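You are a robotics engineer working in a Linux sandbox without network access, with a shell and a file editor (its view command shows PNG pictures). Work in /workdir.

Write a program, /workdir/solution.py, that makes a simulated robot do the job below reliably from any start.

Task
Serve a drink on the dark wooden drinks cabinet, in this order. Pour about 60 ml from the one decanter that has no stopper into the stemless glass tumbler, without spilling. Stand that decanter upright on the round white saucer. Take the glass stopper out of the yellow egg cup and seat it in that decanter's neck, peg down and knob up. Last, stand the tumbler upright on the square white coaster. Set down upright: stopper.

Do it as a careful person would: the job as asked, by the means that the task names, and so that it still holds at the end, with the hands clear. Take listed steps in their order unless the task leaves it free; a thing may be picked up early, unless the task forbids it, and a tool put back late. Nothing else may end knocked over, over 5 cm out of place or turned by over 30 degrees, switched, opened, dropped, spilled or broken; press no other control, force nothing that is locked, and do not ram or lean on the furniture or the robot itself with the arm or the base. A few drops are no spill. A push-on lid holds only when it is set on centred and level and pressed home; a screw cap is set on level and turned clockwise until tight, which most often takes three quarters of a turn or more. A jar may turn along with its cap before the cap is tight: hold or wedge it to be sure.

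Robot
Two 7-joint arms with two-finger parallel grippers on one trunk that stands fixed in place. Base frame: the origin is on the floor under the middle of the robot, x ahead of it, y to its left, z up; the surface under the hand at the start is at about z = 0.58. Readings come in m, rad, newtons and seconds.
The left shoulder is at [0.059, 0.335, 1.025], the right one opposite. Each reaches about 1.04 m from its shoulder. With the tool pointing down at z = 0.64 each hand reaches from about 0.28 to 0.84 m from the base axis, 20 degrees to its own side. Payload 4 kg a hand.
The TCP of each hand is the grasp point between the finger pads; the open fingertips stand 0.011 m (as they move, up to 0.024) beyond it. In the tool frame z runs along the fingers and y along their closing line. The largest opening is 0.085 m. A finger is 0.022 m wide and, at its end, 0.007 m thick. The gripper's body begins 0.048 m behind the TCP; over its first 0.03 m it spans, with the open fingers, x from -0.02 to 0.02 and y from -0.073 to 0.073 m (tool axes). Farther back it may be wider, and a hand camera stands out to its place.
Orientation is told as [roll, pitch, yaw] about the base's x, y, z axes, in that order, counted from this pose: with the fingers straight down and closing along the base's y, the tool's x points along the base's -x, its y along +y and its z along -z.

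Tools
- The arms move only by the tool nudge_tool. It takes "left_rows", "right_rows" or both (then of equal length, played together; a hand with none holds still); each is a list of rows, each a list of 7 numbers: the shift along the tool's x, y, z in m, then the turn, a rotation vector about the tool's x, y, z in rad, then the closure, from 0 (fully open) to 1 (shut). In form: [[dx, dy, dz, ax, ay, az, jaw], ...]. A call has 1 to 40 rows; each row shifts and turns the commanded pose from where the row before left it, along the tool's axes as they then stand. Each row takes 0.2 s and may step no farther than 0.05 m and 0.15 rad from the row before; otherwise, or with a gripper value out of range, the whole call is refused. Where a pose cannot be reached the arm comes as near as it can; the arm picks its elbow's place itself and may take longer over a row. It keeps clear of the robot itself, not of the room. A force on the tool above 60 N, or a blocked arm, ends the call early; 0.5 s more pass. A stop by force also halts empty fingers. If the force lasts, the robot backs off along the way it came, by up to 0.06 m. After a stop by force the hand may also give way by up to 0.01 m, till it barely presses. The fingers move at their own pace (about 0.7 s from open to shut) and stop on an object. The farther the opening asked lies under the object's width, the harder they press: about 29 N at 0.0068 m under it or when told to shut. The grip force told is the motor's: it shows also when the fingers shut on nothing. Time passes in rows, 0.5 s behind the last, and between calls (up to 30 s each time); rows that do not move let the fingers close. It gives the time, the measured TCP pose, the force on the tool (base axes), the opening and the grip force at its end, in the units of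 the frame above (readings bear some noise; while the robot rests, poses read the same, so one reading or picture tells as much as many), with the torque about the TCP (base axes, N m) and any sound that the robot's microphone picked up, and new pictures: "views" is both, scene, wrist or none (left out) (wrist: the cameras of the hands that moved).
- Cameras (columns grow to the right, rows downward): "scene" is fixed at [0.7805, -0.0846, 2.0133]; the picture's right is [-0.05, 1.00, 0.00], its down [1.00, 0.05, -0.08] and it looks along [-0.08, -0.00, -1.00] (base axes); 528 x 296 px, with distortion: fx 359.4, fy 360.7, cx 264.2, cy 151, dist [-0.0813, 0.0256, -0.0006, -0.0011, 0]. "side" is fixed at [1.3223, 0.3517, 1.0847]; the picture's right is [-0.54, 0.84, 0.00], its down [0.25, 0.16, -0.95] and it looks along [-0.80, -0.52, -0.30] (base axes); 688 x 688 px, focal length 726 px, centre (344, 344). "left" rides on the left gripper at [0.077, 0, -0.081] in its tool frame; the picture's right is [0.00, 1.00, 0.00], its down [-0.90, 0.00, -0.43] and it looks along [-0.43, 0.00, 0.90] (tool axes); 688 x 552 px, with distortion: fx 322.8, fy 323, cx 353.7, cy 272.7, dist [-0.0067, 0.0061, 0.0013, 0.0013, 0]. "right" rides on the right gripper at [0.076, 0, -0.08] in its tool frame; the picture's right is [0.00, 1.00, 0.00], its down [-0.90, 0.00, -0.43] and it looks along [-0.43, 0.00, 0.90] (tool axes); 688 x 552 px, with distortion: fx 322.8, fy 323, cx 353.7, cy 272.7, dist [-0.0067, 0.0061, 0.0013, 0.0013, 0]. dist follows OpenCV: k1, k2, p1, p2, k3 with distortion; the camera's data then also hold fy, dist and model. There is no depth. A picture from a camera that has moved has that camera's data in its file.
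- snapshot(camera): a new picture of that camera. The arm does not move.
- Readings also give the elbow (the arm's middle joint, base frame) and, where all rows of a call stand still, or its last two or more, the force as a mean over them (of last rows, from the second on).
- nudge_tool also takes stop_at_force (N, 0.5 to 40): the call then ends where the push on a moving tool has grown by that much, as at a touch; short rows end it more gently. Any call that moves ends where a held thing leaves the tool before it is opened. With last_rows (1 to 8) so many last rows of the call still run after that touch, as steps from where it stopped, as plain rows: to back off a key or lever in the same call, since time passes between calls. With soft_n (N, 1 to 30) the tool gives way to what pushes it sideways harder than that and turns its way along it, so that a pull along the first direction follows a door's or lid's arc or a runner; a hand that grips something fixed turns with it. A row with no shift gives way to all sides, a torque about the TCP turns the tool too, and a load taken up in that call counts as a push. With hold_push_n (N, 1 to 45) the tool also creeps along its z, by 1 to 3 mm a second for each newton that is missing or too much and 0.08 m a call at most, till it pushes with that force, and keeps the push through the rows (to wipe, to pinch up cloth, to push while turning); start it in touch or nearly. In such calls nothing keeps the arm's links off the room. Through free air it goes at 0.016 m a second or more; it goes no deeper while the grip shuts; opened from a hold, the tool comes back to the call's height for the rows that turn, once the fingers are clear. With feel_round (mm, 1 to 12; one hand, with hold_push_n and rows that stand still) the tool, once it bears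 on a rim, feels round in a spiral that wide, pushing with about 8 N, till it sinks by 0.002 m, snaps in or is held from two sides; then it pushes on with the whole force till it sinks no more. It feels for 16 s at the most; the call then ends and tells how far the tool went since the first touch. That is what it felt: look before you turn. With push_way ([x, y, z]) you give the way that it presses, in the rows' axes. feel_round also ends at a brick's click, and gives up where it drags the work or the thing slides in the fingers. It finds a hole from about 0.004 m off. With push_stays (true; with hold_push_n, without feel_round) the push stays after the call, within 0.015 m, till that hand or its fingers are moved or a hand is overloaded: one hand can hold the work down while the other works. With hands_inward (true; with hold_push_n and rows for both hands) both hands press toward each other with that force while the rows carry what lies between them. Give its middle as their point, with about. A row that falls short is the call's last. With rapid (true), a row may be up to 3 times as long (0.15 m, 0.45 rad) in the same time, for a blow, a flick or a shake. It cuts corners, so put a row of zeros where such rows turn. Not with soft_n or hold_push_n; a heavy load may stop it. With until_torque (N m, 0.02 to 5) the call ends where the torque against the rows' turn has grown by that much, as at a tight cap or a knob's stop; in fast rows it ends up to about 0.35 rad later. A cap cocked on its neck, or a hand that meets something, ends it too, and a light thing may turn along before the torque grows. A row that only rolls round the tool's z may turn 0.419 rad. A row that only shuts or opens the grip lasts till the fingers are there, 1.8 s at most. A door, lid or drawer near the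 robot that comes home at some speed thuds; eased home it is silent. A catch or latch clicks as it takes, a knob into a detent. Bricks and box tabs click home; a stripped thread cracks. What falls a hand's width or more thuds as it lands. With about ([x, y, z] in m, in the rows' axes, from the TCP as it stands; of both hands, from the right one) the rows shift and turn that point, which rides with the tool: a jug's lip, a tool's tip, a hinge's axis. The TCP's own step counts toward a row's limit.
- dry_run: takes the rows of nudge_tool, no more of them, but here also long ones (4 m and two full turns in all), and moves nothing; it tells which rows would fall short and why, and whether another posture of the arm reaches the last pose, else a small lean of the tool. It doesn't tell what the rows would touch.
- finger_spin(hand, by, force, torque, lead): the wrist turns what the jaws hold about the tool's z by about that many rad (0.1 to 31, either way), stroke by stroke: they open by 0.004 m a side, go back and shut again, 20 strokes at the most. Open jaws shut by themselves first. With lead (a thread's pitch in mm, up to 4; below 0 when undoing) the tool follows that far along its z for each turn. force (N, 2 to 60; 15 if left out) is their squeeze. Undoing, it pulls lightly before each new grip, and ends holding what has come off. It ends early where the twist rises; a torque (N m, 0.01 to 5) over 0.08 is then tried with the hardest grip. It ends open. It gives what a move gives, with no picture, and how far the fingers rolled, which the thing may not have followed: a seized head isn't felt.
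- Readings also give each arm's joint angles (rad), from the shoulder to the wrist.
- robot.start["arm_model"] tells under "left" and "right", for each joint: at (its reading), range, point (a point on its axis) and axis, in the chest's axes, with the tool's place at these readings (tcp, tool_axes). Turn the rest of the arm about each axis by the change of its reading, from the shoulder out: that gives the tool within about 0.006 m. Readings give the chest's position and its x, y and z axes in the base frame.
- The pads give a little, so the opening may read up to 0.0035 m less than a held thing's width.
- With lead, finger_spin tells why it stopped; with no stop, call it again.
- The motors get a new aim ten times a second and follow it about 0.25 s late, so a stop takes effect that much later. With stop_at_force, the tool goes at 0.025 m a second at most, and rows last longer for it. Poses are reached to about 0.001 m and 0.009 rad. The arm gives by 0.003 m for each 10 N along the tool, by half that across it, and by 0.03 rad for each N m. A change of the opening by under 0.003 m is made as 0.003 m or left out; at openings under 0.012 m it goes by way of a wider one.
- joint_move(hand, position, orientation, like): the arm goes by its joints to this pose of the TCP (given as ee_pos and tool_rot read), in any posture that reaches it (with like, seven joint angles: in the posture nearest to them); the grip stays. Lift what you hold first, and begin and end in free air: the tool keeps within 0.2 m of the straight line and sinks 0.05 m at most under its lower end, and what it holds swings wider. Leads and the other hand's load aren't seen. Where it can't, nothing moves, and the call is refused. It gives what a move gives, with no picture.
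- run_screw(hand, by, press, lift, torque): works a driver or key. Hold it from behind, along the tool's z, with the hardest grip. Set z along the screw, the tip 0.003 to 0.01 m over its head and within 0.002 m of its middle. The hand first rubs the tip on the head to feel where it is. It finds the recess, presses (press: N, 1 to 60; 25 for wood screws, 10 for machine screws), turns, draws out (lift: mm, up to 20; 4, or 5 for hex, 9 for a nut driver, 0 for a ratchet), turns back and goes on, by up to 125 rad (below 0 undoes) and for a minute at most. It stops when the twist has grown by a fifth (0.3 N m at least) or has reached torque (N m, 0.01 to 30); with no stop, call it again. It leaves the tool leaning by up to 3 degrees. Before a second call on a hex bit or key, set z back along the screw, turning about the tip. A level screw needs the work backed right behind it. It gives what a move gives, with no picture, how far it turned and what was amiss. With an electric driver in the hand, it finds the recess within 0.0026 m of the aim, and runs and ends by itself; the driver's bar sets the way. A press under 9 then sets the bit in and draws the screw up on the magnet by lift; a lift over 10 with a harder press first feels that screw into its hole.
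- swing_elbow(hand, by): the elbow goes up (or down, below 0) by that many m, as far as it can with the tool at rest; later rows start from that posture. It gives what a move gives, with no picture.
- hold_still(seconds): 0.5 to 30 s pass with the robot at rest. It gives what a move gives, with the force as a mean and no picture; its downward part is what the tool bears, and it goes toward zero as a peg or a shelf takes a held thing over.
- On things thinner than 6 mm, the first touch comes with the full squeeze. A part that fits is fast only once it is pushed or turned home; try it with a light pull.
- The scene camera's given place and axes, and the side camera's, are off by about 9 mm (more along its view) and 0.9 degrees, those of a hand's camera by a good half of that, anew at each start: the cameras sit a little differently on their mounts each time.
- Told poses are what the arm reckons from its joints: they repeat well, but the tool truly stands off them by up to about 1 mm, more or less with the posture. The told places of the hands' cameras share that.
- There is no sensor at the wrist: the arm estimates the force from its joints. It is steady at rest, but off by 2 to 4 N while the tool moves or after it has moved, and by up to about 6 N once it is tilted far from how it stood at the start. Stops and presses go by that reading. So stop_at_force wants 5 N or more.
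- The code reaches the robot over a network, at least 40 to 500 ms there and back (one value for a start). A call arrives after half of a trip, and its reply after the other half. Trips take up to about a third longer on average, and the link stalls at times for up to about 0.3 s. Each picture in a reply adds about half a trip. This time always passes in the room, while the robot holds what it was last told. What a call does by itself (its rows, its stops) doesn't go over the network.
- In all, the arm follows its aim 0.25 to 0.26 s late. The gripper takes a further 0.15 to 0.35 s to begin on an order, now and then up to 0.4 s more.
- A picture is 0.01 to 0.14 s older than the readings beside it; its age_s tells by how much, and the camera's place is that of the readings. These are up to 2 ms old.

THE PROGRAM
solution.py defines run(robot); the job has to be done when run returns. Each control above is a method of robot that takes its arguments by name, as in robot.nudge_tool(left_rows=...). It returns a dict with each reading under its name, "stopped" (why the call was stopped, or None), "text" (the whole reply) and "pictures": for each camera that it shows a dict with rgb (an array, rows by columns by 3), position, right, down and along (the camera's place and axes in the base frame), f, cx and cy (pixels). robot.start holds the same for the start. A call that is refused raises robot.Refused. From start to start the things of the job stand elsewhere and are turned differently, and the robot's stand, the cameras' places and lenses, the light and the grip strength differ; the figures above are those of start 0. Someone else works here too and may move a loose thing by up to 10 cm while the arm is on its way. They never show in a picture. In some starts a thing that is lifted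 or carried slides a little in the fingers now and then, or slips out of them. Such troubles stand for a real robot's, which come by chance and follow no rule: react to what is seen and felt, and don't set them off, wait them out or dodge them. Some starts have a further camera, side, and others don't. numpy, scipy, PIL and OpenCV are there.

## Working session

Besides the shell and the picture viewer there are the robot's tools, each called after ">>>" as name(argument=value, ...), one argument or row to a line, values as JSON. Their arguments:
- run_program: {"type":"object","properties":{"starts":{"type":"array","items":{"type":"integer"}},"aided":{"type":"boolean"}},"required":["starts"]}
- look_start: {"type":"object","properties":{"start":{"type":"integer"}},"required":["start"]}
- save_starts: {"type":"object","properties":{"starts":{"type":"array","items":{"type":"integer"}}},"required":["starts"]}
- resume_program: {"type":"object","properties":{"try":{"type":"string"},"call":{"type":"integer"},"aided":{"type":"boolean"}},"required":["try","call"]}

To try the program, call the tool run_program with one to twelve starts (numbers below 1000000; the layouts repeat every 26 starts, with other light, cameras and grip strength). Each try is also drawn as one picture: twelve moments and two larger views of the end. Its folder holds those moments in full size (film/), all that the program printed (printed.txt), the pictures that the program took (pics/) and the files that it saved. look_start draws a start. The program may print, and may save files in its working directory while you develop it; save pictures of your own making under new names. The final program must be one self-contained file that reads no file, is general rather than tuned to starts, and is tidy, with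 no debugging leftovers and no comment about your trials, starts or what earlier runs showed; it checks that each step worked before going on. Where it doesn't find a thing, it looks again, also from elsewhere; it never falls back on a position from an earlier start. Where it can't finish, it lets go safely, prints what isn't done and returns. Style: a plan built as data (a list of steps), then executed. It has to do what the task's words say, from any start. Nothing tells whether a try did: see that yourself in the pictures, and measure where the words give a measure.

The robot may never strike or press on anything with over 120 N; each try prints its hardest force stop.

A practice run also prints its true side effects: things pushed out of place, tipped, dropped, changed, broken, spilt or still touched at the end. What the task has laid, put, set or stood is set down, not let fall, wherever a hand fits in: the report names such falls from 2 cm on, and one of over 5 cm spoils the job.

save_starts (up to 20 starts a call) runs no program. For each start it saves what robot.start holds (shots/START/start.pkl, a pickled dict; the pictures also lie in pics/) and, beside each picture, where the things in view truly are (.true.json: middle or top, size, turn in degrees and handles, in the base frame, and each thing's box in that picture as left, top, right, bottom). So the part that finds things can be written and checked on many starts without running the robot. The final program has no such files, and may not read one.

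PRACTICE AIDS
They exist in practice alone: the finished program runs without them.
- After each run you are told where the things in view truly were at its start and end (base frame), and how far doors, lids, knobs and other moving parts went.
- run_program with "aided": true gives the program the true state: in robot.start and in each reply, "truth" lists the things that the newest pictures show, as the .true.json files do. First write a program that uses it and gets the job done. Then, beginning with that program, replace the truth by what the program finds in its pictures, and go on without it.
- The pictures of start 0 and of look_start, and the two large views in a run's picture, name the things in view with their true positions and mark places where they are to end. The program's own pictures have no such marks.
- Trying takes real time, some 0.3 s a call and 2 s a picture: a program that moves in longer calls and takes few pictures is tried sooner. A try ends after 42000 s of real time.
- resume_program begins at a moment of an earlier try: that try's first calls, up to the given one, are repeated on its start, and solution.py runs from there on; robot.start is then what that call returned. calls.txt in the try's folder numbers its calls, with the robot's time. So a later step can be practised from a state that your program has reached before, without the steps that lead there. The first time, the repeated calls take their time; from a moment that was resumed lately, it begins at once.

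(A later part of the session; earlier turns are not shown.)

```bash
cd /workdir && cat src/c_arm.py src/d_plan.py
```

```text
# ------------------------------------------------------------------------------------ the arms

# Balls that cover the hand: x, y, z in the tool frame, the radius, and how far y follows the jaw.
HAND_BALLS = np.array(
    [(0, 0, z, 0.047, 0) for z in (-0.26, -0.215, -0.17, -0.125)]
    + [(0, 0, -0.085, 0.038, 0), (0.086, 0, -0.098, 0.027, 0), (-0.046, 0, -0.103, 0.026, 0)]
    + [(x, side * y, z, r, side * follows) for side in (-1, 1) for x, y, z, r, follows in (
        (0.055, 0.026, -0.158, 0.027, 0), (0, 0.040, -0.066, 0.024, 0.25), (0, 0.014, -0.036, 0.016, 0.9),
        (0, 0.003, -0.012, 0.012, 1), (0, 0.003, 0.008, 0.012, 1))])
# Balls that cover the links: from which joint to which, how far along, and the radius.
LINK_BALLS = [(1, 3, t, 0.055) for t in (0.4, 0.6, 0.8)] + [(1, 3, 1.0, 0.066)] + [
    (3, 5, t, 0.05) for t in (0.25, 0.5, 0.75)] + [(3, 5, 1.0, 0.056)]
# Masses of the links and the hand (kg), placed the same way; 7 stands for the TCP.
LINK_MASSES = [(1, 3, 0.51, 2.33), (3, 5, 0.50, 1.61), (5, 7, 0.45, 2.18)]
SHOULDER_TORQUE = 34.8              # N m that the shoulder lifts with, reckoned by these masses


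class Arm:
    """Kinematics of one arm, for many postures at a time (the first axis of every array)."""

    def __init__(self, model, chest):
        self.rest = np.array(model["at"])
        self.low, self.high = np.array(model["range"]).T
        self.points = np.vstack([model["point"], model["tcp"]]) + chest
        self.axes = unit(np.array(model["axis"]))
        self.tool = np.array(model["tool_axes"]).T
        self.skews = [np.cross(np.eye(3), axis) for axis in self.axes]
        points, axes, tool = self.forward(np.zeros((1, 7)))
        self.upright_tool = tool[0]
        self.senses = np.sign(axes[0].sum(axis=1))
        self.shoulder = at_height(points[0, 0], points[0, 1, 2])
        self.lengths = np.diff(points[0, 1::2, 2])

    def forward(self, q):
        """Joint points with the TCP last, joint axes, and the tool's axes."""
        axes_now = np.tile(np.eye(3), (len(q), 1, 1))
        points, axes = [np.tile(self.points[0], (len(q), 1))], []
        for i, skew in enumerate(self.skews):
            a = (q[:, i] - self.rest[i])[:, None, None]
            axes.append(axes_now @ self.axes[i])
            axes_now = axes_now @ (np.eye(3) + np.sin(a) * skew + (1 - np.cos(a)) * (skew @ skew))
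            points.append(points[-1] + axes_now @ (self.points[i + 1] - self.points[i]))
        return np.stack(points, 1), np.stack(axes, 1), axes_now @ self.tool

    def pose(self, q):
        points, _, tool = self.forward(np.array([q]))
        return points[0, 7], tool[0]

    def elbow_circle(self, wrist):
        """The way to the wrist, and up and left across it."""
        along = unit(wrist - self.shoulder)
        up = unit(UP - along * along[:, 2:])
        return along, up, np.cross(up, along)

    def swivel(self, q):
        """How far the elbow stands round from its highest place, to the left above zero."""
        points = self.forward(q)[0]
        _, up, left = self.elbow_circle(points[:, 5])
        elbow = points[:, 3] - self.shoulder
        return np.degrees(np.arctan2(dot(elbow, left), dot(elbow, up)))

    def approach(self, q, position, axes, rounds=2):
        """The least joint motion to a pose, as the robot makes it; also what is left of the way."""
        for _ in range(rounds):
            points, joints, tool = self.forward(q)
            error = np.hstack([position - points[:, 7], 0.5 * np.cross(tool, axes, axis=1).sum(axis=2)])
            moves = np.concatenate([np.cross(joints, points[:, 7:] - points[:, :7]), joints], axis=2)
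            square = np.swapaxes(moves, 1, 2) @ moves + 1e-5 * np.eye(6)
            q = q + (moves @ np.linalg.solve(square, error[:, :, None]))[:, :, 0]
        return q, np.abs(error).max(axis=1)

    def posture(self, position, axes, swivel, flipped):
        """Joint angles for poses, swivels and either turn of the wrist, and whether they reach."""
        upper, fore, hand = self.lengths
        wrist = position - hand * axes[:, :, 2]
        span = np.linalg.norm(wrist - self.shoulder, axis=1, keepdims=True)
        along, up, left = self.elbow_circle(wrist)
        ahead = np.clip((span ** 2 + upper ** 2 - fore ** 2) / (2 * span), -upper, upper - 1e-4)
        s = np.radians(swivel)[:, None]
        elbow = ahead * along + np.sqrt(upper ** 2 - ahead ** 2) * (np.cos(s) * up + np.sin(s) * left)
        frame, angles = np.tile(np.eye(3), (len(position), 1, 1)), []
        for link in (elbow, wrist - self.shoulder - elbow, axes[:, :, 2]):
            x, y, z = (unit(link)[:, None] @ frame)[:, 0].T
            pair = np.column_stack([np.arctan2(y, x), np.arctan2(np.hypot(x, y), z)])
            if len(angles) == 4:
                flip = (np.cos(pair[:, 0]) < 0) != flipped
                pair[flip] = pair[flip] * [1, -1] - np.sign(pair[flip]) * [np.pi, 0]
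            frame = frame @ Rotation.from_euler("ZY", pair).as_matrix()
            angles += list(pair.T)
        rest = np.swapaxes(frame, 1, 2) @ axes @ self.upright_tool.T
        q = np.column_stack(angles + [np.arctan2(rest[:, 1, 0], rest[:, 0, 0])]) * self.senses
        q, error = self.approach(q, position, axes, rounds=4)
        return q, (error < 0.002) & (span[:, 0] < upper + fore)

    def range_left(self, q):
        """Radians to the nearest end of a joint's range; a straight elbow counts as one."""
        return np.minimum(np.minimum(q - self.low, self.high - q).min(axis=1), q[:, 3] - 0.2)

    @staticmethod
    def balls(points, tool, opening):
        """Middles and radii of the balls that cover arm and hand."""
        links = np.stack([points[:, a] + t * (points[:, b] - points[:, a]) for a, b, t, _ in LINK_BALLS], 1)
        hand = HAND_BALLS[:, :3] + np.outer(HAND_BALLS[:, 4], [0, opening / 2, 0])
        middles = np.concatenate([links, points[:, 7:] + hand @ np.swapaxes(tool, 1, 2)], axis=1)
        return middles, np.concatenate([[ball[3] for ball in LINK_BALLS], HAND_BALLS[:, 3]])

    @staticmethod
    def shoulder_torque(points, joints, weight, weight_at):
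        moment = weight * (weight_at - points[:, 1])
        for a, b, t, mass in LINK_MASSES:
            moment = moment + 9.81 * mass * (points[:, a] + t * (points[:, b] - points[:, a]) - points[:, 1])
        return np.abs(dot(np.cross(moment, UP), joints[:, 1]))




# ------------------------------------------------------------------------------------ planning

Leg = namedtuple("Leg", "name position axes q")
LIP_RADIUS = 0.0215
SAG = 0.15                          # share of its tilt by which a decanter may hang back in the grip
# The lip's height over the tumbler's rim at each tilt of the hand.
POUR_PATH = ((0, 0.245), (30, 0.235), (55, 0.165), (75, 0.058), (86, 0.036), (114, 0.036))
CARRY_HEIGHTS = (0.035, 0.13)
LEVERS = np.array([0.8, 0.8, 0.5, 0.55, 0.3, 0.3, 0.12])      # about how far a radian of each joint moves the hand
TRAVEL_PRICE = 0.3
CAMERA_AT, CAMERA_LEAN = np.array([0.0765, 0.0, -0.081]), 0.444


def yawed(axes, degrees):
    return Rotation.from_euler("z", np.radians(degrees)[:, None]).as_matrix() @ axes


def apply(axes, vectors):
    return (axes @ vectors[..., None])[..., 0]


def spans(points, others):
    return np.sqrt(np.abs(dot(points, points)[..., None] - 2 * points @ others.T + dot(others, others)))


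def righted(axes, up):
    """The nearest tool axes at which what is held, with this axis in the tool frame, is upright."""
    return Rotation.from_rotvec(np.cross(apply(axes, up), UP)).as_matrix() @ axes


def pouring_pose(upright, foot, up, rim, side, tilt):
    """Tool poses that hold the lip over a tumbler's rim, rolled to one side from upright ones."""
    ahead = unit(upright[..., 2] * [1, 1, 0])
    mouth = np.cross(UP, ahead) * side
    lip = apply(upright, foot + DECANTER.profile[-1][0] * up) + LIP_RADIUS * mouth
    roll = Rotation.from_rotvec(np.cross(UP, mouth) * np.radians(tilt)).as_matrix()
    over = rim + np.interp(tilt, *np.transpose(POUR_PATH)) * UP - 0.010 * (mouth + ahead)
    return over - apply(roll, lip), roll @ upright


@dataclass
class Ways:
    """Motions of one arm that are tried side by side; the first axis of each array counts them."""
    q: np.ndarray
    position: np.ndarray
    axes: np.ndarray
    foot: np.ndarray                # of the thing in the hand, in the tool frame
    up: np.ndarray                  # its axis, in the tool frame
    cost: np.ndarray
    choice: np.ndarray              # what the last stage chose
    legs: tuple = ()

    def __len__(self):
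        return len(self.cost)

    def __getitem__(self, index):
        arrays = (self.q, self.position, self.axes, self.foot, self.up, self.cost, self.choice)
        legs = tuple(Leg(leg.name, *(a[index] for a in leg[1:])) for leg in self.legs)
        return Ways(*(a[index] for a in arrays), legs)

    def branch(self, *choices):
        """Each way once for each combination of the choices."""
        grid = np.array(list(product(*choices)), float).reshape(-1, len(choices))
        ways = self[np.repeat(np.arange(len(self)), len(grid))]
        return replace(ways, choice=np.tile(grid, (len(self), 1)))

    def best(self, count):
        """The cheapest ways, none of them much like another."""
        order = np.argsort(self.cost)
        kinds = np.column_stack([np.round(self.q / 0.2), np.round(self.up * 20)])[order]
        return self[order[np.sort(np.unique(kinds, axis=0, return_index=True)[1])[:count]]]

    def leg(self, name):
        return next(leg for leg in self.legs if leg.name == name)


class Planner:
    """Tries motions of one arm among the things and the other arm, and prices what gets through."""

    def __init__(self, arm, room, things, other_arm, held=None, opening=OPENING):
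        self.arm, self.room, self.things, self.other_arm = arm, room, things, other_arm
        self.held, self.opening = held, opening

    def holding(self, thing):
        return Planner(self.arm, self.room, [t for t in self.things if t is not thing], self.other_arm,
                       thing, GRASPS[thing.name].width)

    def load_points(self, ways, position, axes):
        """Points on the held thing, and where its weight acts."""
        up = apply(axes, ways.up)
        hanging = unit(up + SAG * (UP - up * up[:, 2:]))
        foot = position + apply(axes, ways.foot) + dot(ways.foot, ways.up)[:, None] * (hanging - up)
        across = unit(np.cross(hanging, axes[:, :, 1] + axes[:, :, 2]))
        frame = np.stack([across, np.cross(hanging, across), hanging], axis=1)
        heights, radii = np.transpose(self.held.shape.profile)
        rings = np.vstack([ring(np.interp(z, heights, radii), z, 9) for z in heights[-1] * np.array([0, 0.21, 0.42, 1])])
        return foot[:, None] + rings @ frame, foot + 0.25 * heights[-1] * hanging

    def strain(self, q, ways=None, near=()):
        """How close postures come to a collision, a joint's end and the torque limit: 1 is too close."""
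        points, joints, tool = self.arm.forward(q)
        middles, radii = self.arm.balls(points, tool, self.opening)
        things = [t for t in self.things if t not in near]
        gap = (self.room.distance(middles, things) - radii).min(axis=1)
        torque = np.zeros(len(q))
        if self.held:
            load, middle = self.load_points(ways, points[:, 7], tool)
            gap = np.minimum(gap, self.room.distance(load, things, cabinet=not near).min(axis=1))
            torque = self.arm.shoulder_torque(points, joints, GRASPS[self.held.name].weight, middle)
            middles, radii = np.concatenate([middles, load[:, ::4]], 1), np.concatenate([radii, np.full(9, 0.03)])
        for some in np.array_split(np.flatnonzero(gap > -0.01), 1 + len(q) * len(self.other_arm[1]) // 20000):
            between = spans(middles[some], self.other_arm[0]) - self.other_arm[1]
            gap[some] = np.minimum(gap[some], (between.min(axis=2) - radii).min(axis=1) - 0.03)
        return np.column_stack([(0.04 - gap) / 0.036, (0.5 - self.arm.range_left(q)) / 0.37,
                                (torque - SHOULDER_TORQUE + 4) / 4]).clip(0)

    def follow(self, ways, name, position, axes, near=(), borne=False):
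        """The ways that get on to these poses in a straight line.

        Near are things that the hand comes close to by design; borne means that the cabinet bears the load.
        """
        if not len(ways):
            return ways
        spin, shift = turn_between(ways.axes, axes), position - ways.position
        steps = 1 + int(max(np.linalg.norm(shift, axis=1).max() / 0.04, np.linalg.norm(spin, axis=1).max() / 0.14))
        limit = np.maximum(1, self.strain(ways.q, ways, near) * [1, 1, 0] + 0.02)
        alive, q, worst = np.arange(len(ways)), ways.q.copy(), np.zeros((len(ways), 3))
        for t in np.arange(1, steps + 1) / steps:
            some = replace(ways, legs=())[alive]
            q[alive], error = self.arm.approach(q[alive], some.position + t * shift[alive],
                                                some.axes @ Rotation.from_rotvec(t * spin[alive]).as_matrix())
            worst[alive] = np.maximum(worst[alive], self.strain(q[alive], some, near) * [1, 1, not borne])
            alive = alive[(error < 0.012) & (worst[alive] <= limit[alive]).all(axis=1)]
            if not len(alive):
                break
        cost = ways.cost + np.sum(worst ** 2, axis=1) + 0.06 * np.abs(q - ways.q).sum(axis=1)
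        return replace(ways, q=q, position=position, axes=axes, cost=cost,
                       legs=ways.legs + (Leg(name, position, axes, q),))[alive]

    def postures(self, name, position, axes, swivels, **fields):
        """Ways that begin at these poses, with the elbow at any of the swivels."""
        blank = np.zeros((len(position), 3))
        ways = Ways(**{"q": np.zeros((len(blank), 7)), "position": position, "axes": axes, "foot": blank,
                       "up": blank, "cost": blank[:, 0], "choice": blank, **fields}).branch(swivels, (0, 1))
        q, reached = self.arm.posture(ways.position, ways.axes, ways.choice[:, 0], ways.choice[:, 1] > 0)
        cost = ways.cost + 0.3 * (ways.choice[:, 0] / 90) ** 2 + 0.03 * np.abs(q[:, 4]) + 0.03 * np.abs(q[:, 6])
        ways = replace(ways, q=q, cost=cost, legs=(Leg(name, ways.position, ways.axes, q),))[reached]
        ways = ways[self.arm.range_left(ways.q) > 0.13]
        strain = self.strain(ways.q)
        return replace(ways, cost=ways.cost + np.sum(strain ** 2, axis=1))[(strain <= 1).all(axis=1)]

    def grasp(self, thing, bearer=None):
        """Legs 'before' and 'grasp'."""
        grasp, outward = GRASPS[thing.name], bearing(thing.foot - self.arm.shoulder)
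        axes = np.array([facing(outward + a, dip) for a in range(-60, 61, 6) for dip in grasp.dips])
        up = axes[:, 2]
        foot = [0, 0, grasp.short] - grasp.height * up
        before = thing.foot - apply(axes, foot) - 0.10 * axes[:, :, 2]
        empty = Planner(self.arm, self.room, self.things, self.other_arm, opening=grasp.opening)
        ways = empty.postures("before", before, axes, range(-135, 136, 15), foot=foot, up=up)
        return empty.follow(ways, "grasp", ways.position + 0.10 * ways.axes[:, :, 2], ways.axes, near=(thing, bearer))

    def lift(self, ways, bearer=None):
        """Legs 'draw' and 'lift'. A load too far out for the shoulder is first drawn nearer."""
        heavy = GRASPS[self.held.name].weight > 10 and bearer is None
        ways = ways.branch((0, 0.03, 0.06, 0.09) if heavy else (0,), (-25, 0, 25) if heavy else (0,), CARRY_HEIGHTS)
        ways = ways[(ways.choice[:, 0] > 0) | (ways.choice[:, 1] == 0)]
        inward = apply(yawed(np.eye(3), ways.choice[:, 1]), unit((self.arm.shoulder - ways.position) * [1, 1, 0]))
        ways.cost = ways.cost + 12 * ways.choice[:, 0]
        ways = self.follow(ways, "draw", ways.position + ways.choice[:, :1] * inward + 0.004 * UP, ways.axes,
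                           near=(bearer,), borne=True)
        return self.follow(ways, "lift", ways.position + ways.choice[:, 2:] * UP, ways.axes, near=(bearer,))

    def turned(self, ways, places, angles):
        """Upright tool axes that look past places by these angles, seen from the shoulder."""
        axes = righted(ways.axes, ways.up)
        outward, ahead = places - self.arm.shoulder, -axes[:, :, 1]
        now = np.degrees(np.arctan2(ahead[:, 1], ahead[:, 0])) - 90
        return yawed(axes, np.degrees(np.arctan2(outward[..., 1], outward[..., 0])) + angles - now)

    def pour(self, ways, tumbler):
        """Legs 'rise', 'over', 'tilt' and 'pour'; the ways end upright over the tumbler again."""
        rim = tumbler.foot + tumbler.height * UP
        ways = ways.branch(range(-75, 76, 15), (-1, 1))
        upright = self.turned(ways, rim, ways.choice[:, 0])
        height = pouring_pose(upright, ways.foot, ways.up, rim, ways.choice[:, 1:], 0)[0][:, 2:]
        ways = self.follow(ways, "rise", ways.position * [1, 1, 0] + height * UP, ways.axes)
        for tilt, _ in POUR_PATH:
            if not len(ways):
                return ways
            upright = ways.leg("over").axes if tilt else self.turned(ways, rim, ways.choice[:, 0])
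            position, axes = pouring_pose(upright, ways.foot, ways.up, rim, ways.choice[:, 1:], tilt)
            ways = self.follow(ways, "pour" if tilt > 80 else "tilt" if tilt else "over", position, axes,
                               near=(tumbler,) if tilt > 80 else ())
        over = ways.leg("over")
        return replace(ways, q=over.q, position=over.position, axes=over.axes)

    def set_down(self, ways, feet, bearer=None, prices=0.0):
        """Legs 'carry', 'above', 'down' and 'away', to one of the places for the held thing's foot."""
        ways = ways.branch(range(len(feet)), range(-60, 61, 10 if len(feet) == 1 else 20), CARRY_HEIGHTS)
        ways.cost = ways.cost + np.broadcast_to(prices, len(feet))[ways.choice[:, 0].astype(int)] + 2 * ways.choice[:, 2]
        ways = ways[np.isfinite(ways.cost)]

        def goal(some, rise):
            places = feet[some.choice[:, 0].astype(int)]
            axes = self.turned(some, places, some.choice[:, 1])
            return places - apply(axes, some.foot) + rise * UP, axes

        if len(ways):
            height = np.maximum(goal(ways, ways.choice[:, 2:])[0][:, 2:], ways.position[:, 2:])
            ways = self.follow(ways, "carry", ways.position * [1, 1, 0] + height * UP, ways.axes)
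        if len(ways):
            ways = self.follow(ways, "above", *goal(ways, ways.choice[:, 2:]))
        if len(ways):
            ways = self.follow(ways, "down", *goal(ways, 0.0), near=(bearer,))
        empty = Planner(self.arm, self.room, self.things, self.other_arm, opening=GRASPS[self.held.name].opening)
        return empty.follow(ways, "away", ways.position - 0.10 * ways.axes[:, :, 2], ways.axes, near=(bearer,))

    def swept(self, ways, *names):
        """Balls along these legs of the first of the ways."""
        corners = np.array([leg.q[0] for leg in ways.legs if leg.name in names])
        q = np.vstack([corners[:1]] + [np.linspace(a, b, 2 + int(np.abs(b - a).max() / 0.15))[1:]
                                       for a, b in zip(corners, corners[1:])])
        return self.body(q, ways[np.zeros(len(q), int)])

    def body(self, q, ways=None):
        """Balls that cover the arm and its load in all these postures."""
        points, _, tool = self.arm.forward(q)
        middles, radii = self.arm.balls(points, tool, self.opening)
        if self.held:
            load = self.load_points(ways, points[:, 7], tool)[0].reshape(len(q), 4, -1, 3)
            middles = np.concatenate([middles, load.mean(axis=2)], axis=1)
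            radii = np.concatenate([radii, np.linalg.norm(load[0, :, 0] - load[0].mean(axis=1), axis=1)])
        balls = np.column_stack([middles.reshape(-1, 3), np.tile(radii, len(q))])
        balls = balls[np.unique(np.round(balls / [0.03, 0.03, 0.03, 0.01]), axis=0, return_index=True)[1]]
        return balls[:, :3], balls[:, 3]

    def views(self, target, dips, distances, subjects=(), hiders=None, rolls=(0, 90, -90, 180)):
        """Ways with one leg, 'view': the hand's camera looks at the target past whatever may hide it."""
        outward = bearing(target - self.arm.shoulder)
        cameras = [(facing(outward + a, dip), far) for a, dip, far in product(range(-120, 121, 15), dips, distances)]
        eyes = np.array([target - far * axes[:, 2] for axes, far in cameras])
        sight = eyes[:, None] + np.linspace(0.1, 0.9, 17)[:, None] * (target - eyes)[:, None]
        middles, radii = self.other_arm if hiders is None else hiders
        past = np.minimum(self.room.distance(sight, [t for t in self.things if t not in subjects], cabinet=False),
                          (spans(sight, middles) - radii).min(axis=2)).min(axis=1)
        poses = [(eye, axes @ turn([0, 0, roll]) @ turn([0, CAMERA_LEAN, 0]),
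                  30 * max(0.04 - gap, 0) + 4 * (far - distances[0]) + 0.1 * abs(roll))
                 for (axes, far), eye, gap in zip(cameras, eyes, past) if gap > 0.01 for roll in np.radians(rolls)]
        eyes, axes, cost = (np.array([pose[i] for pose in poses]).reshape(-1, *size) for i, size in enumerate(((3,), (3, 3), ())))
        return self.postures("view", eyes - axes @ CAMERA_AT, axes, range(-90, 91, 30), cost=cost)

    def transit(self, start, ways, chance):
        """Postures with free straight lines between them, from start to the beginning of a way; and that way."""
        ends = np.vstack([start, ways.legs[0].q])
        least = (ways.cost + TRAVEL_PRICE * spans(ends[1:] * LEVERS, ends[:1] * LEVERS)[:, 0]).min()
        for count in (0, 400, 1500):
            between = start + chance.uniform(0, 1, (count, 1)) * (ends[chance.integers(1, len(ends), count)] - start)
            between += chance.uniform(0.1, 1, (count, 1)) * chance.normal(size=(count, 7))
            nodes = np.vstack([ends, between[(self.strain(between) < 0.5).all(axis=1)]])
            lengths = spans(nodes * LEVERS, nodes * LEVERS)
            linked = lengths <= np.sort(lengths, axis=1)[:, min(6, len(nodes) - 1), None]
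            linked[0], linked[np.arange(len(nodes)), 1 + lengths[:, 1:len(ends)].argmin(axis=1)] = True, True
            a, b = np.nonzero(np.triu(linked | linked.T, 1))
            strain = self.strain(nodes)
            limit, worst = np.maximum(0.75, np.maximum(strain[a], strain[b]) + 0.02), np.zeros(len(a))
            for t in sorted(np.arange(1, 64) / 64, key=lambda t: t.as_integer_ratio()[1]):
                due = np.flatnonzero((worst < np.inf) & (lengths[a, b] > 0.015 * t.as_integer_ratio()[1]))
                strain = self.strain(nodes[a[due]] + t * (nodes[b[due]] - nodes[a[due]]))
                worst[due] = np.where((strain <= limit[due]).all(axis=1), np.maximum(worst[due], strain[:, 0]), np.inf)
            graph = np.full(lengths.shape, np.inf)
            graph[a, b] = TRAVEL_PRICE * lengths[a, b] + 0.3 * worst ** 2 + 0.05
            costs, before = dijkstra(graph, directed=False, indices=0, return_predecessors=True)
            costs = costs[1:len(ends)] + ways.cost
            if costs.min() < (np.inf if count else least + 0.6):
                route = [1 + np.argmin(costs)]
                while route[0]:
                    route.insert(0, before[route[0]])
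                return nodes[route], ways[[route[-1] - 1]]
        raise Trouble("there is no free path")
```

```bash
cd /workdir && cat src/e_view.py src/g_hands.py src/h_job.py
```

```text
# ------------------------------------------------------------------------------------ pictures

class View:
    """A picture without its distortion, with its camera, and the edges in it."""

    def __init__(self, picture, mounts):
        self.camera, self.mounts = picture["camera"], mounts
        self.told = np.array(picture["position"]), np.array([picture[k] for k in ("right", "down", "along")])
        self.focal = np.array([picture["f"], picture.get("fy", picture["f"])], np.float32)
        self.centre = np.array([picture["cx"], picture["cy"]], np.float32) - 0.5
        lens = np.array([[self.focal[0], 0, self.centre[0]], [0, self.focal[1], self.centre[1]], [0, 0, 1]])
        rgb = np.ascontiguousarray(picture["rgb"])
        maps = cv2.initUndistortRectifyMap(lens, np.array(picture.get("dist", np.zeros(5))), None, lens, rgb.shape[1::-1], cv2.CV_32FC1)
        self.rgb = cv2.remap(rgb, *maps, cv2.INTER_CUBIC, borderMode=cv2.BORDER_REPLICATE).astype(np.float32)
        self.depth = np.pad(np.full(np.subtract(rgb.shape[:2], 8), 9.0, np.float32), 4)    # up to which nothing hides
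        smooth = cv2.GaussianBlur(np.sqrt(self.rgb + 12), (0, 0), 0.8)
        gx, gy = (cv2.Sobel(smooth, cv2.CV_32F, a, 1 - a, scale=1 / 8) for a in (1, 0))
        self.tensor = np.dstack([(gx * gx - gy * gy).mean(axis=2), 2 * (gx * gy).mean(axis=2), (gx * gx + gy * gy).mean(axis=2)])
        self.grain = float(np.percentile(self.tensor[::3, ::3, 2], 40))
        self.fields = {}

    def frame(self, mount=None):
        """Place and axes (as rows) of the camera, put right by what is known of its mount."""
        mount = self.mounts[self.camera] if mount is None else mount
        position, axes = self.told
        return position + mount[3:] @ axes, turn(mount[:3]) @ axes

    def project(self, points, mount=None):
        position, axes = self.frame(mount)
        local = (points - position) @ axes.T
        return local[..., :2] / np.maximum(local[..., 2:], 1e-3) * self.focal + self.centre, local[..., 2]

    def sample(self, image, pixels):
        flat = np.ascontiguousarray(pixels, np.float32).reshape(-1, pixels.shape[-2], 2)
        parts = [cv2.remap(image, part, None, cv2.INTER_LINEAR) for part in np.array_split(flat, 1 + len(flat) // 30000)]
        return np.concatenate(parts).reshape(pixels.shape[:-1] + image.shape[2:])

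    def at(self, image, points):
        """What an image of this view shows at points, and whether they are in sight."""
        pixels, depth = self.project(points)
        return self.sample(image, pixels), (depth > 0.02) & (depth < self.sample(self.depth, pixels))

    def hide(self, corners):
        """Take note of a convex body in front of the camera, given by points."""
        pixels, depth = self.project(corners)
        if (depth > 0.01).sum() > 2:
            mask = np.zeros(self.depth.shape, np.uint8)
            cv2.fillConvexPoly(mask, cv2.convexHull(pixels[depth > 0.01].clip(-9000, 9000).astype(np.int32)), 1)
            self.depth[(mask > 0) & (self.depth > depth.mean())] = max(depth.mean(), 0)

    def edges(self, blur):
        """The direction of the edges, as a doubled angle; its length nears 1 on clear edges."""
        if blur not in self.fields:
            strength = self.tensor[..., 2:]
            field = self.tensor[..., :2] / (np.sqrt(strength + 0.3) * np.sqrt(strength + 4 * self.grain + 0.002))
            self.fields[blur] = cv2.GaussianBlur(field, (0, 0), blur) if blur else field
        return self.fields[blur]

    def along(self, points, tangents, blur):
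        """How well edges run through points along these tangents, and whether they are in sight."""
        position, axes = self.frame()
        local, way = (points - position) @ axes.T, tangents @ axes.T
        depth = np.maximum(local[..., 2], 1e-3)
        x, y = local[..., 0] / depth, local[..., 1] / depth
        tx, ty = way[..., 0] - x * way[..., 2], way[..., 1] - y * way[..., 2]
        pixels = np.stack([x, y], axis=-1) * self.focal + self.centre
        field = self.sample(self.edges(blur), pixels)
        fit = (field[..., 0] * (ty * ty - tx * tx) - field[..., 1] * 2 * tx * ty) / (tx * tx + ty * ty + 1e-12)
        return fit, (depth > 0.02) & (depth < self.sample(self.depth, pixels))


def round_outline(walls, rings, foot, up, eye):
    """Points and tangents on the outline of a round thing, for each of its poses; and which points exist.

    walls: (height, radius, slope) of places on its wall. rings: (height, radius, angle from the side of the eye).
    """
    to_eye = eye - foot
    rise = dot(to_eye, up)[:, None]
    front = to_eye - rise * up
    far = np.linalg.norm(front, axis=1, keepdims=True) + 1e-9
    frame = np.stack([front / far, np.cross(up, front / far), up], axis=1)
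    z, r, slope = np.tile(walls, (2, 1)).T
    cos = (r - slope * (z - rise)) / far
    exists = np.abs(cos) < 0.97
    cos = cos.clip(-0.97, 0.97)
    sin = np.sqrt(1 - cos ** 2) * np.repeat([1, -1], len(walls))
    points = np.stack([r * cos, r * sin, z + 0 * cos], axis=2)
    tangents = np.cross(np.stack([cos, sin, 0 * cos - slope], axis=2), points - np.stack([far, 0 * far, rise], axis=2))
    z, r, angle = rings.T
    on_rings, round_rings = (np.broadcast_to(np.column_stack(a), (len(foot), len(z), 3)) for a in (
        (r * np.cos(angle), r * np.sin(angle), z), (-np.sin(angle), np.cos(angle), 0 * z)))
    return (foot[:, None] + np.concatenate([points, on_rings], axis=1) @ frame,
            np.concatenate([tangents, round_rings], axis=1) @ frame,
            np.concatenate([exists, np.ones((len(foot), len(z)), bool)], axis=1))


# ------------------------------------------------------------------------------------ the controls

ROW_TIME = 0.2


class Hands:
    """The robot's controls, in the base frame, and its newest readings."""

    def __init__(self, robot):
        self.robot, self.readings = robot, dict(robot.start)
        self.arms = {hand: Arm(robot.start["arm_model"][hand], np.array(robot.start["chest position"])) for hand in HANDS}
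        self.closure = dict.fromkeys(HANDS, 0.0)

    def call(self, control, **arguments):
        try:
            reply = getattr(self.robot, control)(**arguments)
        except self.robot.Refused as refusal:
            raise Trouble(f"{control} was refused: {refusal}") from None
        self.readings.update(reply)
        return reply

    def joints(self, hand):
        return np.array(self.readings[hand + "_joint angles"])

    def pose(self, hand):
        return np.array(self.readings[hand + "_ee_pos"]), axes_of(self.readings[hand + "_tool_rot"])

    def width(self, hand):
        return self.readings[hand + "_gripper_width"]

    def wait(self, seconds):
        self.call("hold_still", seconds=seconds)

    def grip(self, hand, opening):
        self.closure[hand] = float(np.clip(1 - opening / OPENING, 0, 1))
        self.call("nudge_tool", **{hand + "_rows": [[0.0] * 6 + [self.closure[hand]]]})

    def trace(self, hand, poses, **options):
        """One row to each of the poses. Tells why the robot stopped early, if it did."""
        (position, axes), rows = self.pose(hand), []
        for next_position, next_axes in poses:
            rows.append([*map(float, (next_position - position) @ axes), *map(float, turn_between(axes, next_axes)),
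                         self.closure[hand]])
            position, axes = next_position, next_axes
        return self.call("nudge_tool", **{hand + "_rows": rows}, **options)["stopped"]

    def line(self, hand, position, axes, speed):
        """Poses on a straight line from where the tool is, with a soft start and end."""
        start, start_axes = self.pose(hand)
        spin = turn_between(start_axes, axes)
        count = 1 + int(max(np.linalg.norm(position - start), 0.25 * np.linalg.norm(spin)) / (speed * ROW_TIME))
        shares = (1 - np.cos(np.linspace(0, np.pi, min(count, 39) + 2)[1:])) / 2
        return [(start + t * (position - start), start_axes @ turn(t * spin)) for t in shares]

    def glide(self, hand, position, axes, speed=0.08, slack=0.02):
        """Move the tool straight to a pose."""
        stopped = self.trace(hand, self.line(hand, position, axes, speed))
        if stopped or np.linalg.norm(self.pose(hand)[0] - position) > slack:
            raise Trouble(f"the {hand} hand did not get there: {stopped or 'it fell short'}")

    def touch(self, hand, position, axes, force, speed=0.02):
        """Move the tool straight toward a pose, and tell whether it met something on the way."""
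        return bool(self.trace(hand, self.line(hand, position, axes, speed), stop_at_force=force))

    def swing(self, hand, route):
        """Take the empty hand through these postures, in pieces so short that it keeps to the line."""
        for start, end in zip(route, route[1:]):
            for q in np.linspace(start, end, 1 + int(np.ceil(np.abs((end - start) * LEVERS).max() / 0.6 - 0.005)))[1:]:
                position, axes = self.arms[hand].pose(q)
                reply = self.call("joint_move", hand=hand, position=position.tolist(),
                                  orientation=angles_of(axes).tolist(), like=q.tolist())
                if reply["stopped"] or np.abs(self.joints(hand) - q).max() > 0.15:
                    raise Trouble(f"the {hand} arm did not get there: {reply['stopped'] or 'it took another posture'}")

    def picture(self, camera):
        picture = self.call("snapshot", camera=camera)["pictures"][camera]
        return dict(picture, camera=camera)


# ------------------------------------------------------------------------------------ the job

NOBODY = (np.array([[-5.0, 0.0, 0.0]]), np.zeros(1))        # balls of an arm that is out of the way
DETOUR = 3.5                                                # price of setting a thing down on the way


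@dataclass
class Hold:
    hand: str
    thing: Thing
    foot: np.ndarray                # in the tool frame
    up: np.ndarray
    width: float
    bearer: Thing                   # what it was taken from, while it is still there
    lifted: bool = False


class Option(namedtuple("Option", "hand ways bearer")):
    """The ways in which one hand can move a thing onto a bearer (None for the cabinet)."""

    @property
    def cost(self):
        return self.ways.cost.min(initial=np.inf)


def cheapest(options):
    return min(options, key=lambda option: option.cost)


class Moved(Trouble):
    """A thing is not where it was when the motion was planned."""


def other(hand):
    return HANDS[hand == "left"]


def joined(*balls):
    return tuple(np.concatenate(part) for part in zip(*balls))


class Job:
    def __init__(self, robot):
        self.hands = Hands(robot)
        self.eyes = Eyes(self.hands)
        self.chance = np.random.default_rng(0)
        self.room, self.things, self.hold = None, [], None
        self.poured = 0.0

    # ---- what is known

    def thing(self, name):
        return next(t for t in self.things if t.name == name)

    def bearer_of(self, thing):
        """The thing that this one stands on, or None for the cabinet."""
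        below = [t for t in self.things if t is not thing and t.name in SEATS and apart(t.foot, thing.foot) < 0.03
                 and t.foot[2] < thing.foot[2] - 0.002]
        return max(below, key=lambda t: t.foot[2], default=None)

    def seat(self, bearer):
        return bearer.foot + SEATS[bearer.name] * UP

    def planner(self, hand, others=NOBODY, things=None):
        """A planner for a hand as if it were empty."""
        things = [t for t in things or self.things if not (self.hold and t is self.hold.thing)]
        return Planner(self.hands.arms[hand], self.room, things, others, opening=self.hands.width(hand))

    def loaded(self, hand):
        """A planner for a hand as it is."""
        planner = self.planner(hand)
        return planner.holding(self.hold.thing) if self.hold and self.hold.hand == hand else planner

    def present(self, hand):
        """The one way that consists of staying as the arm is."""
        q, (position, axes) = self.hands.joints(hand), self.hands.pose(hand)
        held = (self.hold.foot, self.hold.up) if self.hold and self.hold.hand == hand else (UP, UP)
        arrays = [np.array([a]) for a in (q, position, axes, *held, 0.0, 0.0)]
        return Ways(*arrays, legs=(Leg("now", arrays[1], arrays[2], arrays[0]),))

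    def body(self, hand):
        now = self.present(hand)
        return self.loaded(hand).body(now.q, now)

    def free_spots(self, thing, count):
        """Open places on the cabinet that both arms get to best, and a price for each."""
        radius = thing.shape.bulk[0][0]
        spots = self.room.spots(0.03, radius + 0.025)
        gap = self.room.distance(spots + 0.004 * UP, [t for t in self.things if t is not thing], cabinet=False) - radius
        reach = np.sort([np.linalg.norm((spots - arm.shoulder)[:, :2], axis=1) for arm in self.hands.arms.values()], axis=0)
        prices = 10 * np.maximum(reach[1] - 0.78, 0) + 8 * np.abs(reach[0] - 0.68) + 25 * np.maximum(0.06 - gap, 0)
        prices += self.chance.uniform(0, 0.2, len(spots))
        chosen = []
        for i in np.argsort(prices):
            if gap[i] > 0.02 and len(chosen) < count and all(apart(spots[i], spots[j]) > 0.055 for j in chosen):
                chosen.append(i)
        return spots[chosen].reshape(-1, 3), prices[chosen] - min(prices[chosen], default=0)

    # ---- moving an empty hand

    def travel(self, hand, ways):
        """Take an empty hand to the first leg of the best of these ways that it can get to; returns that way."""
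        planner, start = self.planner(hand, self.body(other(hand))), self.hands.joints(hand)
        ways = ways[planner.strain(ways.legs[0].q)[:, 0] <= 1]
        if not len(ways):
            raise Trouble(f"there is no room for the {hand} hand")
        route, way = planner.transit(start, ways.best(24), self.chance)
        self.hands.swing(hand, route)
        return way

    def park(self, hand, clear_of=NOBODY):
        """Raise an empty hand near its own shoulder."""
        planner = self.planner(hand, joined(self.body(other(hand)), clear_of))
        side = 1 if hand == "left" else -1
        places = list(product((-30, 0, 30, 60), (0.4, 0.5), (0.0, 0.15)))
        position = np.array([planner.arm.shoulder + far * level(side * a) + z * UP for a, far, z in places])
        axes = np.array([facing(side * a, 60) for a, _, _ in places])
        self.travel(hand, planner.postures("park", position, axes, (-30, 0, 30)))

    def watch(self, hand, target, subjects, clear_of, hiders=None, dips=(35, 45, 55), distances=(0.33, 0.4, 0.48)):
        """Put an empty hand where it sees a place and is clear of the other arm's motion. Tells if it could."""
        planner = self.planner(hand, joined(self.body(other(hand)), clear_of))
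        views = planner.views(target, dips, distances, subjects, hiders)
        if len(views):
            self.travel(hand, views)
< truncated lines 303-313 >
...np.arange(-0.4, 0.41, 0.1)]
        pictures = []
        for v_left, v_right in ((0.3, -0.25), (0.1, 0.0), (-0.1, 0.25)):
            for hand, v in zip(HANDS, (v_left, v_right)):
                planner = self.planner(hand, self.body(other(hand)))
                views = planner.views(self.room.place(0, v), (50, 60, 70), (0.48, 0.55), self.things, rolls=(0, 180))
                if len(views):
                    self.travel(hand, views)
                    pictures.append(self.hands.picture(hand))
        self.room, self.things = self.eyes.find_all(pictures)

    def confirm(self, thing, cameras, tolerance=0.012):
        """Look whether a thing is still in its place, and correct that place."""
        before = thing.foot.copy()
        self.eyes.find_again(thing, self.things, [self.hands.picture(camera) for camera in cameras])
        if apart(before, thing.foot) > tolerance:
            raise Moved(f"the {thing.name} has moved")
        return thing.foot - before

    # ---- taking and setting down

    def fetching(self, thing, things):
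        """For each hand that may take or has the thing: a planner that holds it, and the ways up to having it lifted."""
        if self.hold and self.hold.thing is thing:
            planner, now = self.planner(self.hold.hand, things=things).holding(thing), self.present(self.hold.hand)
            return [(self.hold.hand, planner, now if self.hold.lifted else planner.lift(now, self.hold.bearer))]
        bearer, planners = self.bearer_of(thing), [self.planner(hand, things=things) for hand in HANDS]
        return [(hand, planner.holding(thing), planner.holding(thing).lift(planner.grasp(thing, bearer).best(250), bearer))
                for hand, planner in zip(HANDS, planners)]

    def delivery(self, thing, things, bearer, places=None, prices=0.0):
        """The best option to set a thing on a bearer, or on one of some places of the cabinet."""
        places = np.array([self.seat(bearer)]) if bearer else places
        return cheapest(Option(hand, planner.set_down(ways.best(60), places, bearer, prices), bearer)
                        for hand, planner, ways in self.fetching(thing, things))

    def imagined(self, thing, spot):
        """A thing as if it stood on a spot, and all things with it."""
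        moved = Thing(thing.shape, spot)
        return moved, [moved if t is thing else t for t in self.things]

    def take(self, hand, thing, ways):
        """Grasp a thing as one of these ways begins."""
        grasp, ways = GRASPS[thing.name], ways.best(40)
        planner = self.planner(hand)
        self.park(hand)
        watched = self.watch(other(hand), thing.foot + 0.5 * thing.height * UP, (thing, self.bearer_of(thing)),
                             planner.swept(ways, "before", "grasp"))
        cameras = HANDS if watched else (hand,)
        self.hands.grip(hand, grasp.opening)
        way = self.travel(hand, ways[[0]])
        _, position, axes, _ = (a[0] for a in way.leg("grasp"))
        position = position + self.confirm(thing, cameras)
        self.hands.glide(hand, position - 0.05 * axes[:, 2], axes)
        position = position + self.confirm(thing, cameras, 0.006)
        self.hands.glide(hand, position - 0.045 * axes[:, 2], axes)
        met = self.hands.touch(hand, position, axes, force=10)
        if not met:
            self.hands.grip(hand, 0.0)
        if met or abs(self.hands.width(hand) - grasp.width) > 0.006:
            self.let_go(hand, grasp.opening)
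            raise Trouble(f"the {thing.name} did not come between the fingers")
        position, axes = self.hands.pose(hand)
        self.hold = Hold(hand, thing, (thing.foot - position) @ axes, UP @ axes, self.hands.width(hand), self.bearer_of(thing))
        self.eyes.see_in_hand(self.hold, self.hands.picture(hand))

    def let_go(self, hand, opening):
        """Open the fingers and draw them back."""
        self.hands.grip(hand, opening)
        self.hold = None
        position, axes = self.hands.pose(hand)
        self.hands.glide(hand, position - 0.10 * axes[:, 2], axes, speed=0.05)

    def carry(self, way, *names):
        """Move the held thing along these legs of a way, and make sure that it stays in the hand."""
        hold = self.hold
        for leg in way.legs:
            if leg.name in names and (np.linalg.norm(leg.position[0] - self.hands.pose(hold.hand)[0]) > 0.003 or leg.name in ("above", "over")):
                self.hands.glide(hold.hand, leg.position[0], leg.axes[0], speed=0.025 if leg.name == "draw" else 0.07)
                self.check_hold()
        hold.lifted = True

    def check_hold(self):
        hold = self.hold
        if self.hands.width(hold.hand) < hold.width - 0.008:
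            self.let_go(hold.hand, GRASPS[hold.thing.name].opening)
            raise Trouble(f"the {hold.thing.name} slipped out of the fingers")

    def put(self, way, bearer):
        """Set the held thing down as a way has it, on a bearer or on the cabinet."""
        hand, thing = self.hold.hand, self.hold.thing
        planner, down = self.loaded(hand), way.leg("down")
        place = down.position[0] + down.axes[0] @ way.foot[0]
        watched = self.watch(other(hand), place + 0.01 * UP, (bearer,), planner.swept(way, *(leg.name for leg in way.legs)),
                             hiders=self.planner(hand).swept(way, "above", "down"))
        cameras = (other(hand),) if watched else ("scene",)
        if bearer:
            place = place + self.confirm(bearer, cameras)
        self.carry(way, "draw", "lift", "carry", "above")
        if bearer:
            place = place + self.confirm(bearer, cameras)
        self.eyes.see_in_hand(self.hold, self.hands.picture(hand))
        for rise in (0.015, 0.008):
            axes = righted(self.hands.pose(hand)[1], self.hold.up)
            position = place - axes @ self.hold.foot
            self.hands.glide(hand, position + rise * UP, axes, speed=0.04)
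        self.hands.picture(other(hand))
        met = self.hands.touch(hand, position - 0.008 * UP, axes, force=6, speed=0.008)
        self.check_hold()
        print("touch", thing.name, met, np.round((self.hands.pose(hand)[0] - position) * 1000, 1), self.hands.readings[hand + "_ft_force"])
        thing.foot = place
        self.let_go(hand, GRASPS[thing.name].opening)
        self.confirm(thing, HANDS if watched else (hand,))

    def move(self, thing, choose):
        """Take a thing, unless it is in hand, and set it down; choose gives the option to go by."""
        while True:
            option = choose()
            print("move", thing.name, option.hand, "on", option.bearer and option.bearer.name, round(option.cost, 2))
            if not len(option.ways):
                raise Trouble(f"no way to move the {thing.name}")
            if self.hold:
                return self.put(option.ways.best(1), option.bearer)
            self.take(option.hand, thing, option.ways)

    def set_aside(self, thing):
        self.move(thing, lambda: self.delivery(thing, self.things, None, *self.free_spots(thing, 6)))

    def toward(self, thing, bearer):
        """The best option to bring a thing onto a bearer, or else to where it can be taken anew for that."""
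        direct = self.delivery(thing, self.things, bearer)
        if direct.cost < DETOUR + 1.5 or thing.shape is STOPPER:
            return direct
        spots, prices = self.free_spots(thing, 5)
        prices = prices + DETOUR + [self.delivery(*self.imagined(thing, spot), bearer).cost for spot in spots]
        return cheapest([direct, self.delivery(thing, self.things, None, spots, prices)])

    def stand(self, thing, on):
        """Stand a thing on another one."""
        thing, bearer = self.thing(thing), self.thing(on)
        if self.hold and self.hold.thing is not thing:
            self.set_aside(self.hold.thing)
        for _ in range(3):
            self.move(thing, lambda: self.toward(thing, bearer))
            if self.bearer_of(thing) is bearer and apart(thing.foot, bearer.foot) < 0.012:
                return
        raise Trouble(f"the {thing.name} does not stand on the {bearer.name}")

    # ---- pouring

    def gauging(self, hand, planner, way, tumbler):
        """What the views of the other hand have to meet, to see the level while this way of pouring is gone."""
        return dict(target=tumbler.foot + 0.03 * UP, subjects=(tumbler,), dips=(28, 36, 44), distances=(0.28, 0.34, 0.42),
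                    clear_of=planner.swept(way, "over", "tilt", "pour"), hiders=planner.swept(way, "pour"))

    def pouring(self, tumbler, things):
        """The best option to pour into a tumbler, with the other hand watching, and to set the decanter down."""
        decanter, saucer, options = self.thing("decanter"), self.thing("saucer"), []
        for hand, planner, ways in self.fetching(decanter, things):
            ways, watched = planner.pour(ways.best(80), tumbler), np.zeros(0)
            price = np.full(len(ways), np.inf)
            for _ in range(8):
                untried = np.isinf(price) & ~np.isin(np.arange(len(ways)), watched)
                if not untried.any() or ways.cost[untried].min() > (ways.cost + price).min():
                    break
                first = np.flatnonzero(untried)[np.argmin(ways.cost[untried])]
                alike = (ways.choice == ways.choice[first]).all(axis=1)
                needs = self.gauging(hand, planner, ways[[first]], tumbler)
                views = self.planner(other(hand), needs.pop("clear_of"), things).views(**needs)
                price[alike], watched = views.cost.min(initial=np.inf), np.append(watched, np.flatnonzero(alike))
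            ways = replace(ways, cost=ways.cost + price)[np.isfinite(price)].best(60)
            spots, prices = self.free_spots(decanter, 4)
            options += [Option(hand, planner.set_down(ways, np.array([self.seat(saucer)]), saucer), saucer),
                        Option(hand, planner.set_down(ways.best(20), spots, None, prices + DETOUR + 0.5), None)]
        return cheapest(options)

    def make_room(self, cost):
        """Move the tumbler to where the pouring costs much less than this, if there is such a place. Tells if it did."""
        tumbler = self.thing("tumbler")
        spots, prices = self.free_spots(tumbler, 6)
        prices = prices + DETOUR + [self.pouring(*self.imagined(tumbler, spot)).cost for spot in spots]
        choose = partial(self.delivery, tumbler, self.things, None, spots, prices)
        if choose().cost >= cost:
            return False
        self.move(tumbler, choose)
        return True

    def pour(self, ml):
        """Pour from the open decanter into the tumbler."""
        decanter, tumbler = self.thing("decanter"), self.thing("tumbler")
        if self.hold and self.hold.thing is not decanter:
            self.set_aside(self.hold.thing)
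        while True:
            option = self.pouring(tumbler, self.things)
            print("pour plan", option.hand, round(option.cost, 2), option.bearer and option.bearer.name)
            if not self.hold and option.cost > DETOUR + 4 and self.make_room(option.cost):
                continue
            if not len(option.ways):
                self.set_aside(decanter)
                raise Trouble("no way to pour from where the things stood")
            if self.hold:
                break
            self.take(option.hand, decanter, option.ways)
        hand, way, planner = option.hand, option.ways.best(1), self.loaded(option.hand)
        legs = ("now", "draw", "lift", "rise", "over")
        if self.watch(other(hand), tumbler.foot + 0.05 * UP, (tumbler,), planner.swept(way, *legs), planner.swept(way, "over")):
            self.confirm(tumbler, (other(hand),))
        self.carry(way, *legs)
        if not self.watch(other(hand), **self.gauging(hand, planner, way, tumbler)):
            raise Trouble("the free hand cannot watch the tumbler")
        self.confirm(tumbler, (other(hand),))
        self.eyes.see_in_hand(self.hold, self.hands.picture(hand))
        over, last = way.leg("over"), way.leg("pour")
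        side = -np.sign(np.cross(over.axes[0] @ way.up[0], last.axes[0] @ way.up[0]) @ over.axes[0][:, 2])
        upright = righted(over.axes[0], self.hold.up)
        self.tilt = 0.0

        def tip(tilt, speed):
            count = min(40, 1 + int(abs(tilt - self.tilt) / (speed * ROW_TIME)))
            shares = (1 - np.cos(np.linspace(0, np.pi, count + 1)[1:])) / 2
            rim = tumbler.foot + tumbler.height * UP
            stopped = self.hands.trace(hand, [pouring_pose(upright, self.hold.foot, self.hold.up, rim, side, t)
                                              for t in self.tilt + shares * (tilt - self.tilt)])
            self.tilt = tilt
            if stopped:
                raise Trouble(f"the pouring hand was stopped: {stopped}")

        try:
            tip(55, 12)
            self.confirm(tumbler, (other(hand),))
            tip(78, 8)
            self.meter(tip, hand, tumbler, ml)
        finally:
            tip(min(self.tilt, 55), 12)
            tip(0, 12)
        self.check_hold()

    def meter(self, tip, hand, tumbler, ml):
        gauge = self.eyes.gauge(tumbler, self.hands.picture(other(hand)))
        self.hands.picture(hand)
        onset = None
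        while self.tilt < 113:
            tip(self.tilt + (1.5 if onset is None else 1.0), 3)
            self.hands.wait(1.0 if onset is None else 3)
            seen = gauge(self.hands.picture(other(hand)))
            print("tilt", self.tilt, round(seen, 3), self.hands.width(hand))
            if onset is None and seen > 0.05:
                onset = self.tilt
                self.hands.picture(hand)
            if onset and self.tilt >= onset + 4:
                break
        tip(self.tilt - 5, 8)
        for _ in range(3):
            self.hands.picture(other(hand))
            self.hands.wait(1.0)

    def finish(self):
        """Take the hands away."""
        for hand in HANDS:
            self.park(hand)


Step = namedtuple("Step", "text action arguments")
PLAN = [
    Step("find the things on the cabinet", Job.survey, {}),
    Step("pour about 60 ml into the tumbler", Job.pour, dict(ml=60)),
    Step("stand the decanter on the saucer", Job.stand, dict(thing="decanter", on="saucer")),
    Step("seat the stopper in the decanter", Job.stand, dict(thing="stopper", on="decanter")),
    Step("stand the tumbler on the coaster", Job.stand, dict(thing="tumbler", on="coaster")),
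    Step("take the hands clear", Job.finish, {}),
]


def run(robot):
    job = Job(robot)
    for number, step in enumerate(PLAN):
        for _ in range(5):
            try:
                step.action(job, **step.arguments)
                print("done:", step.text)
                break
            except Trouble as trouble:
                print(f"{step.text}: {trouble}")
        else:
            print("not done:", "; ".join(step.text for step in PLAN[number:]))
            return
```

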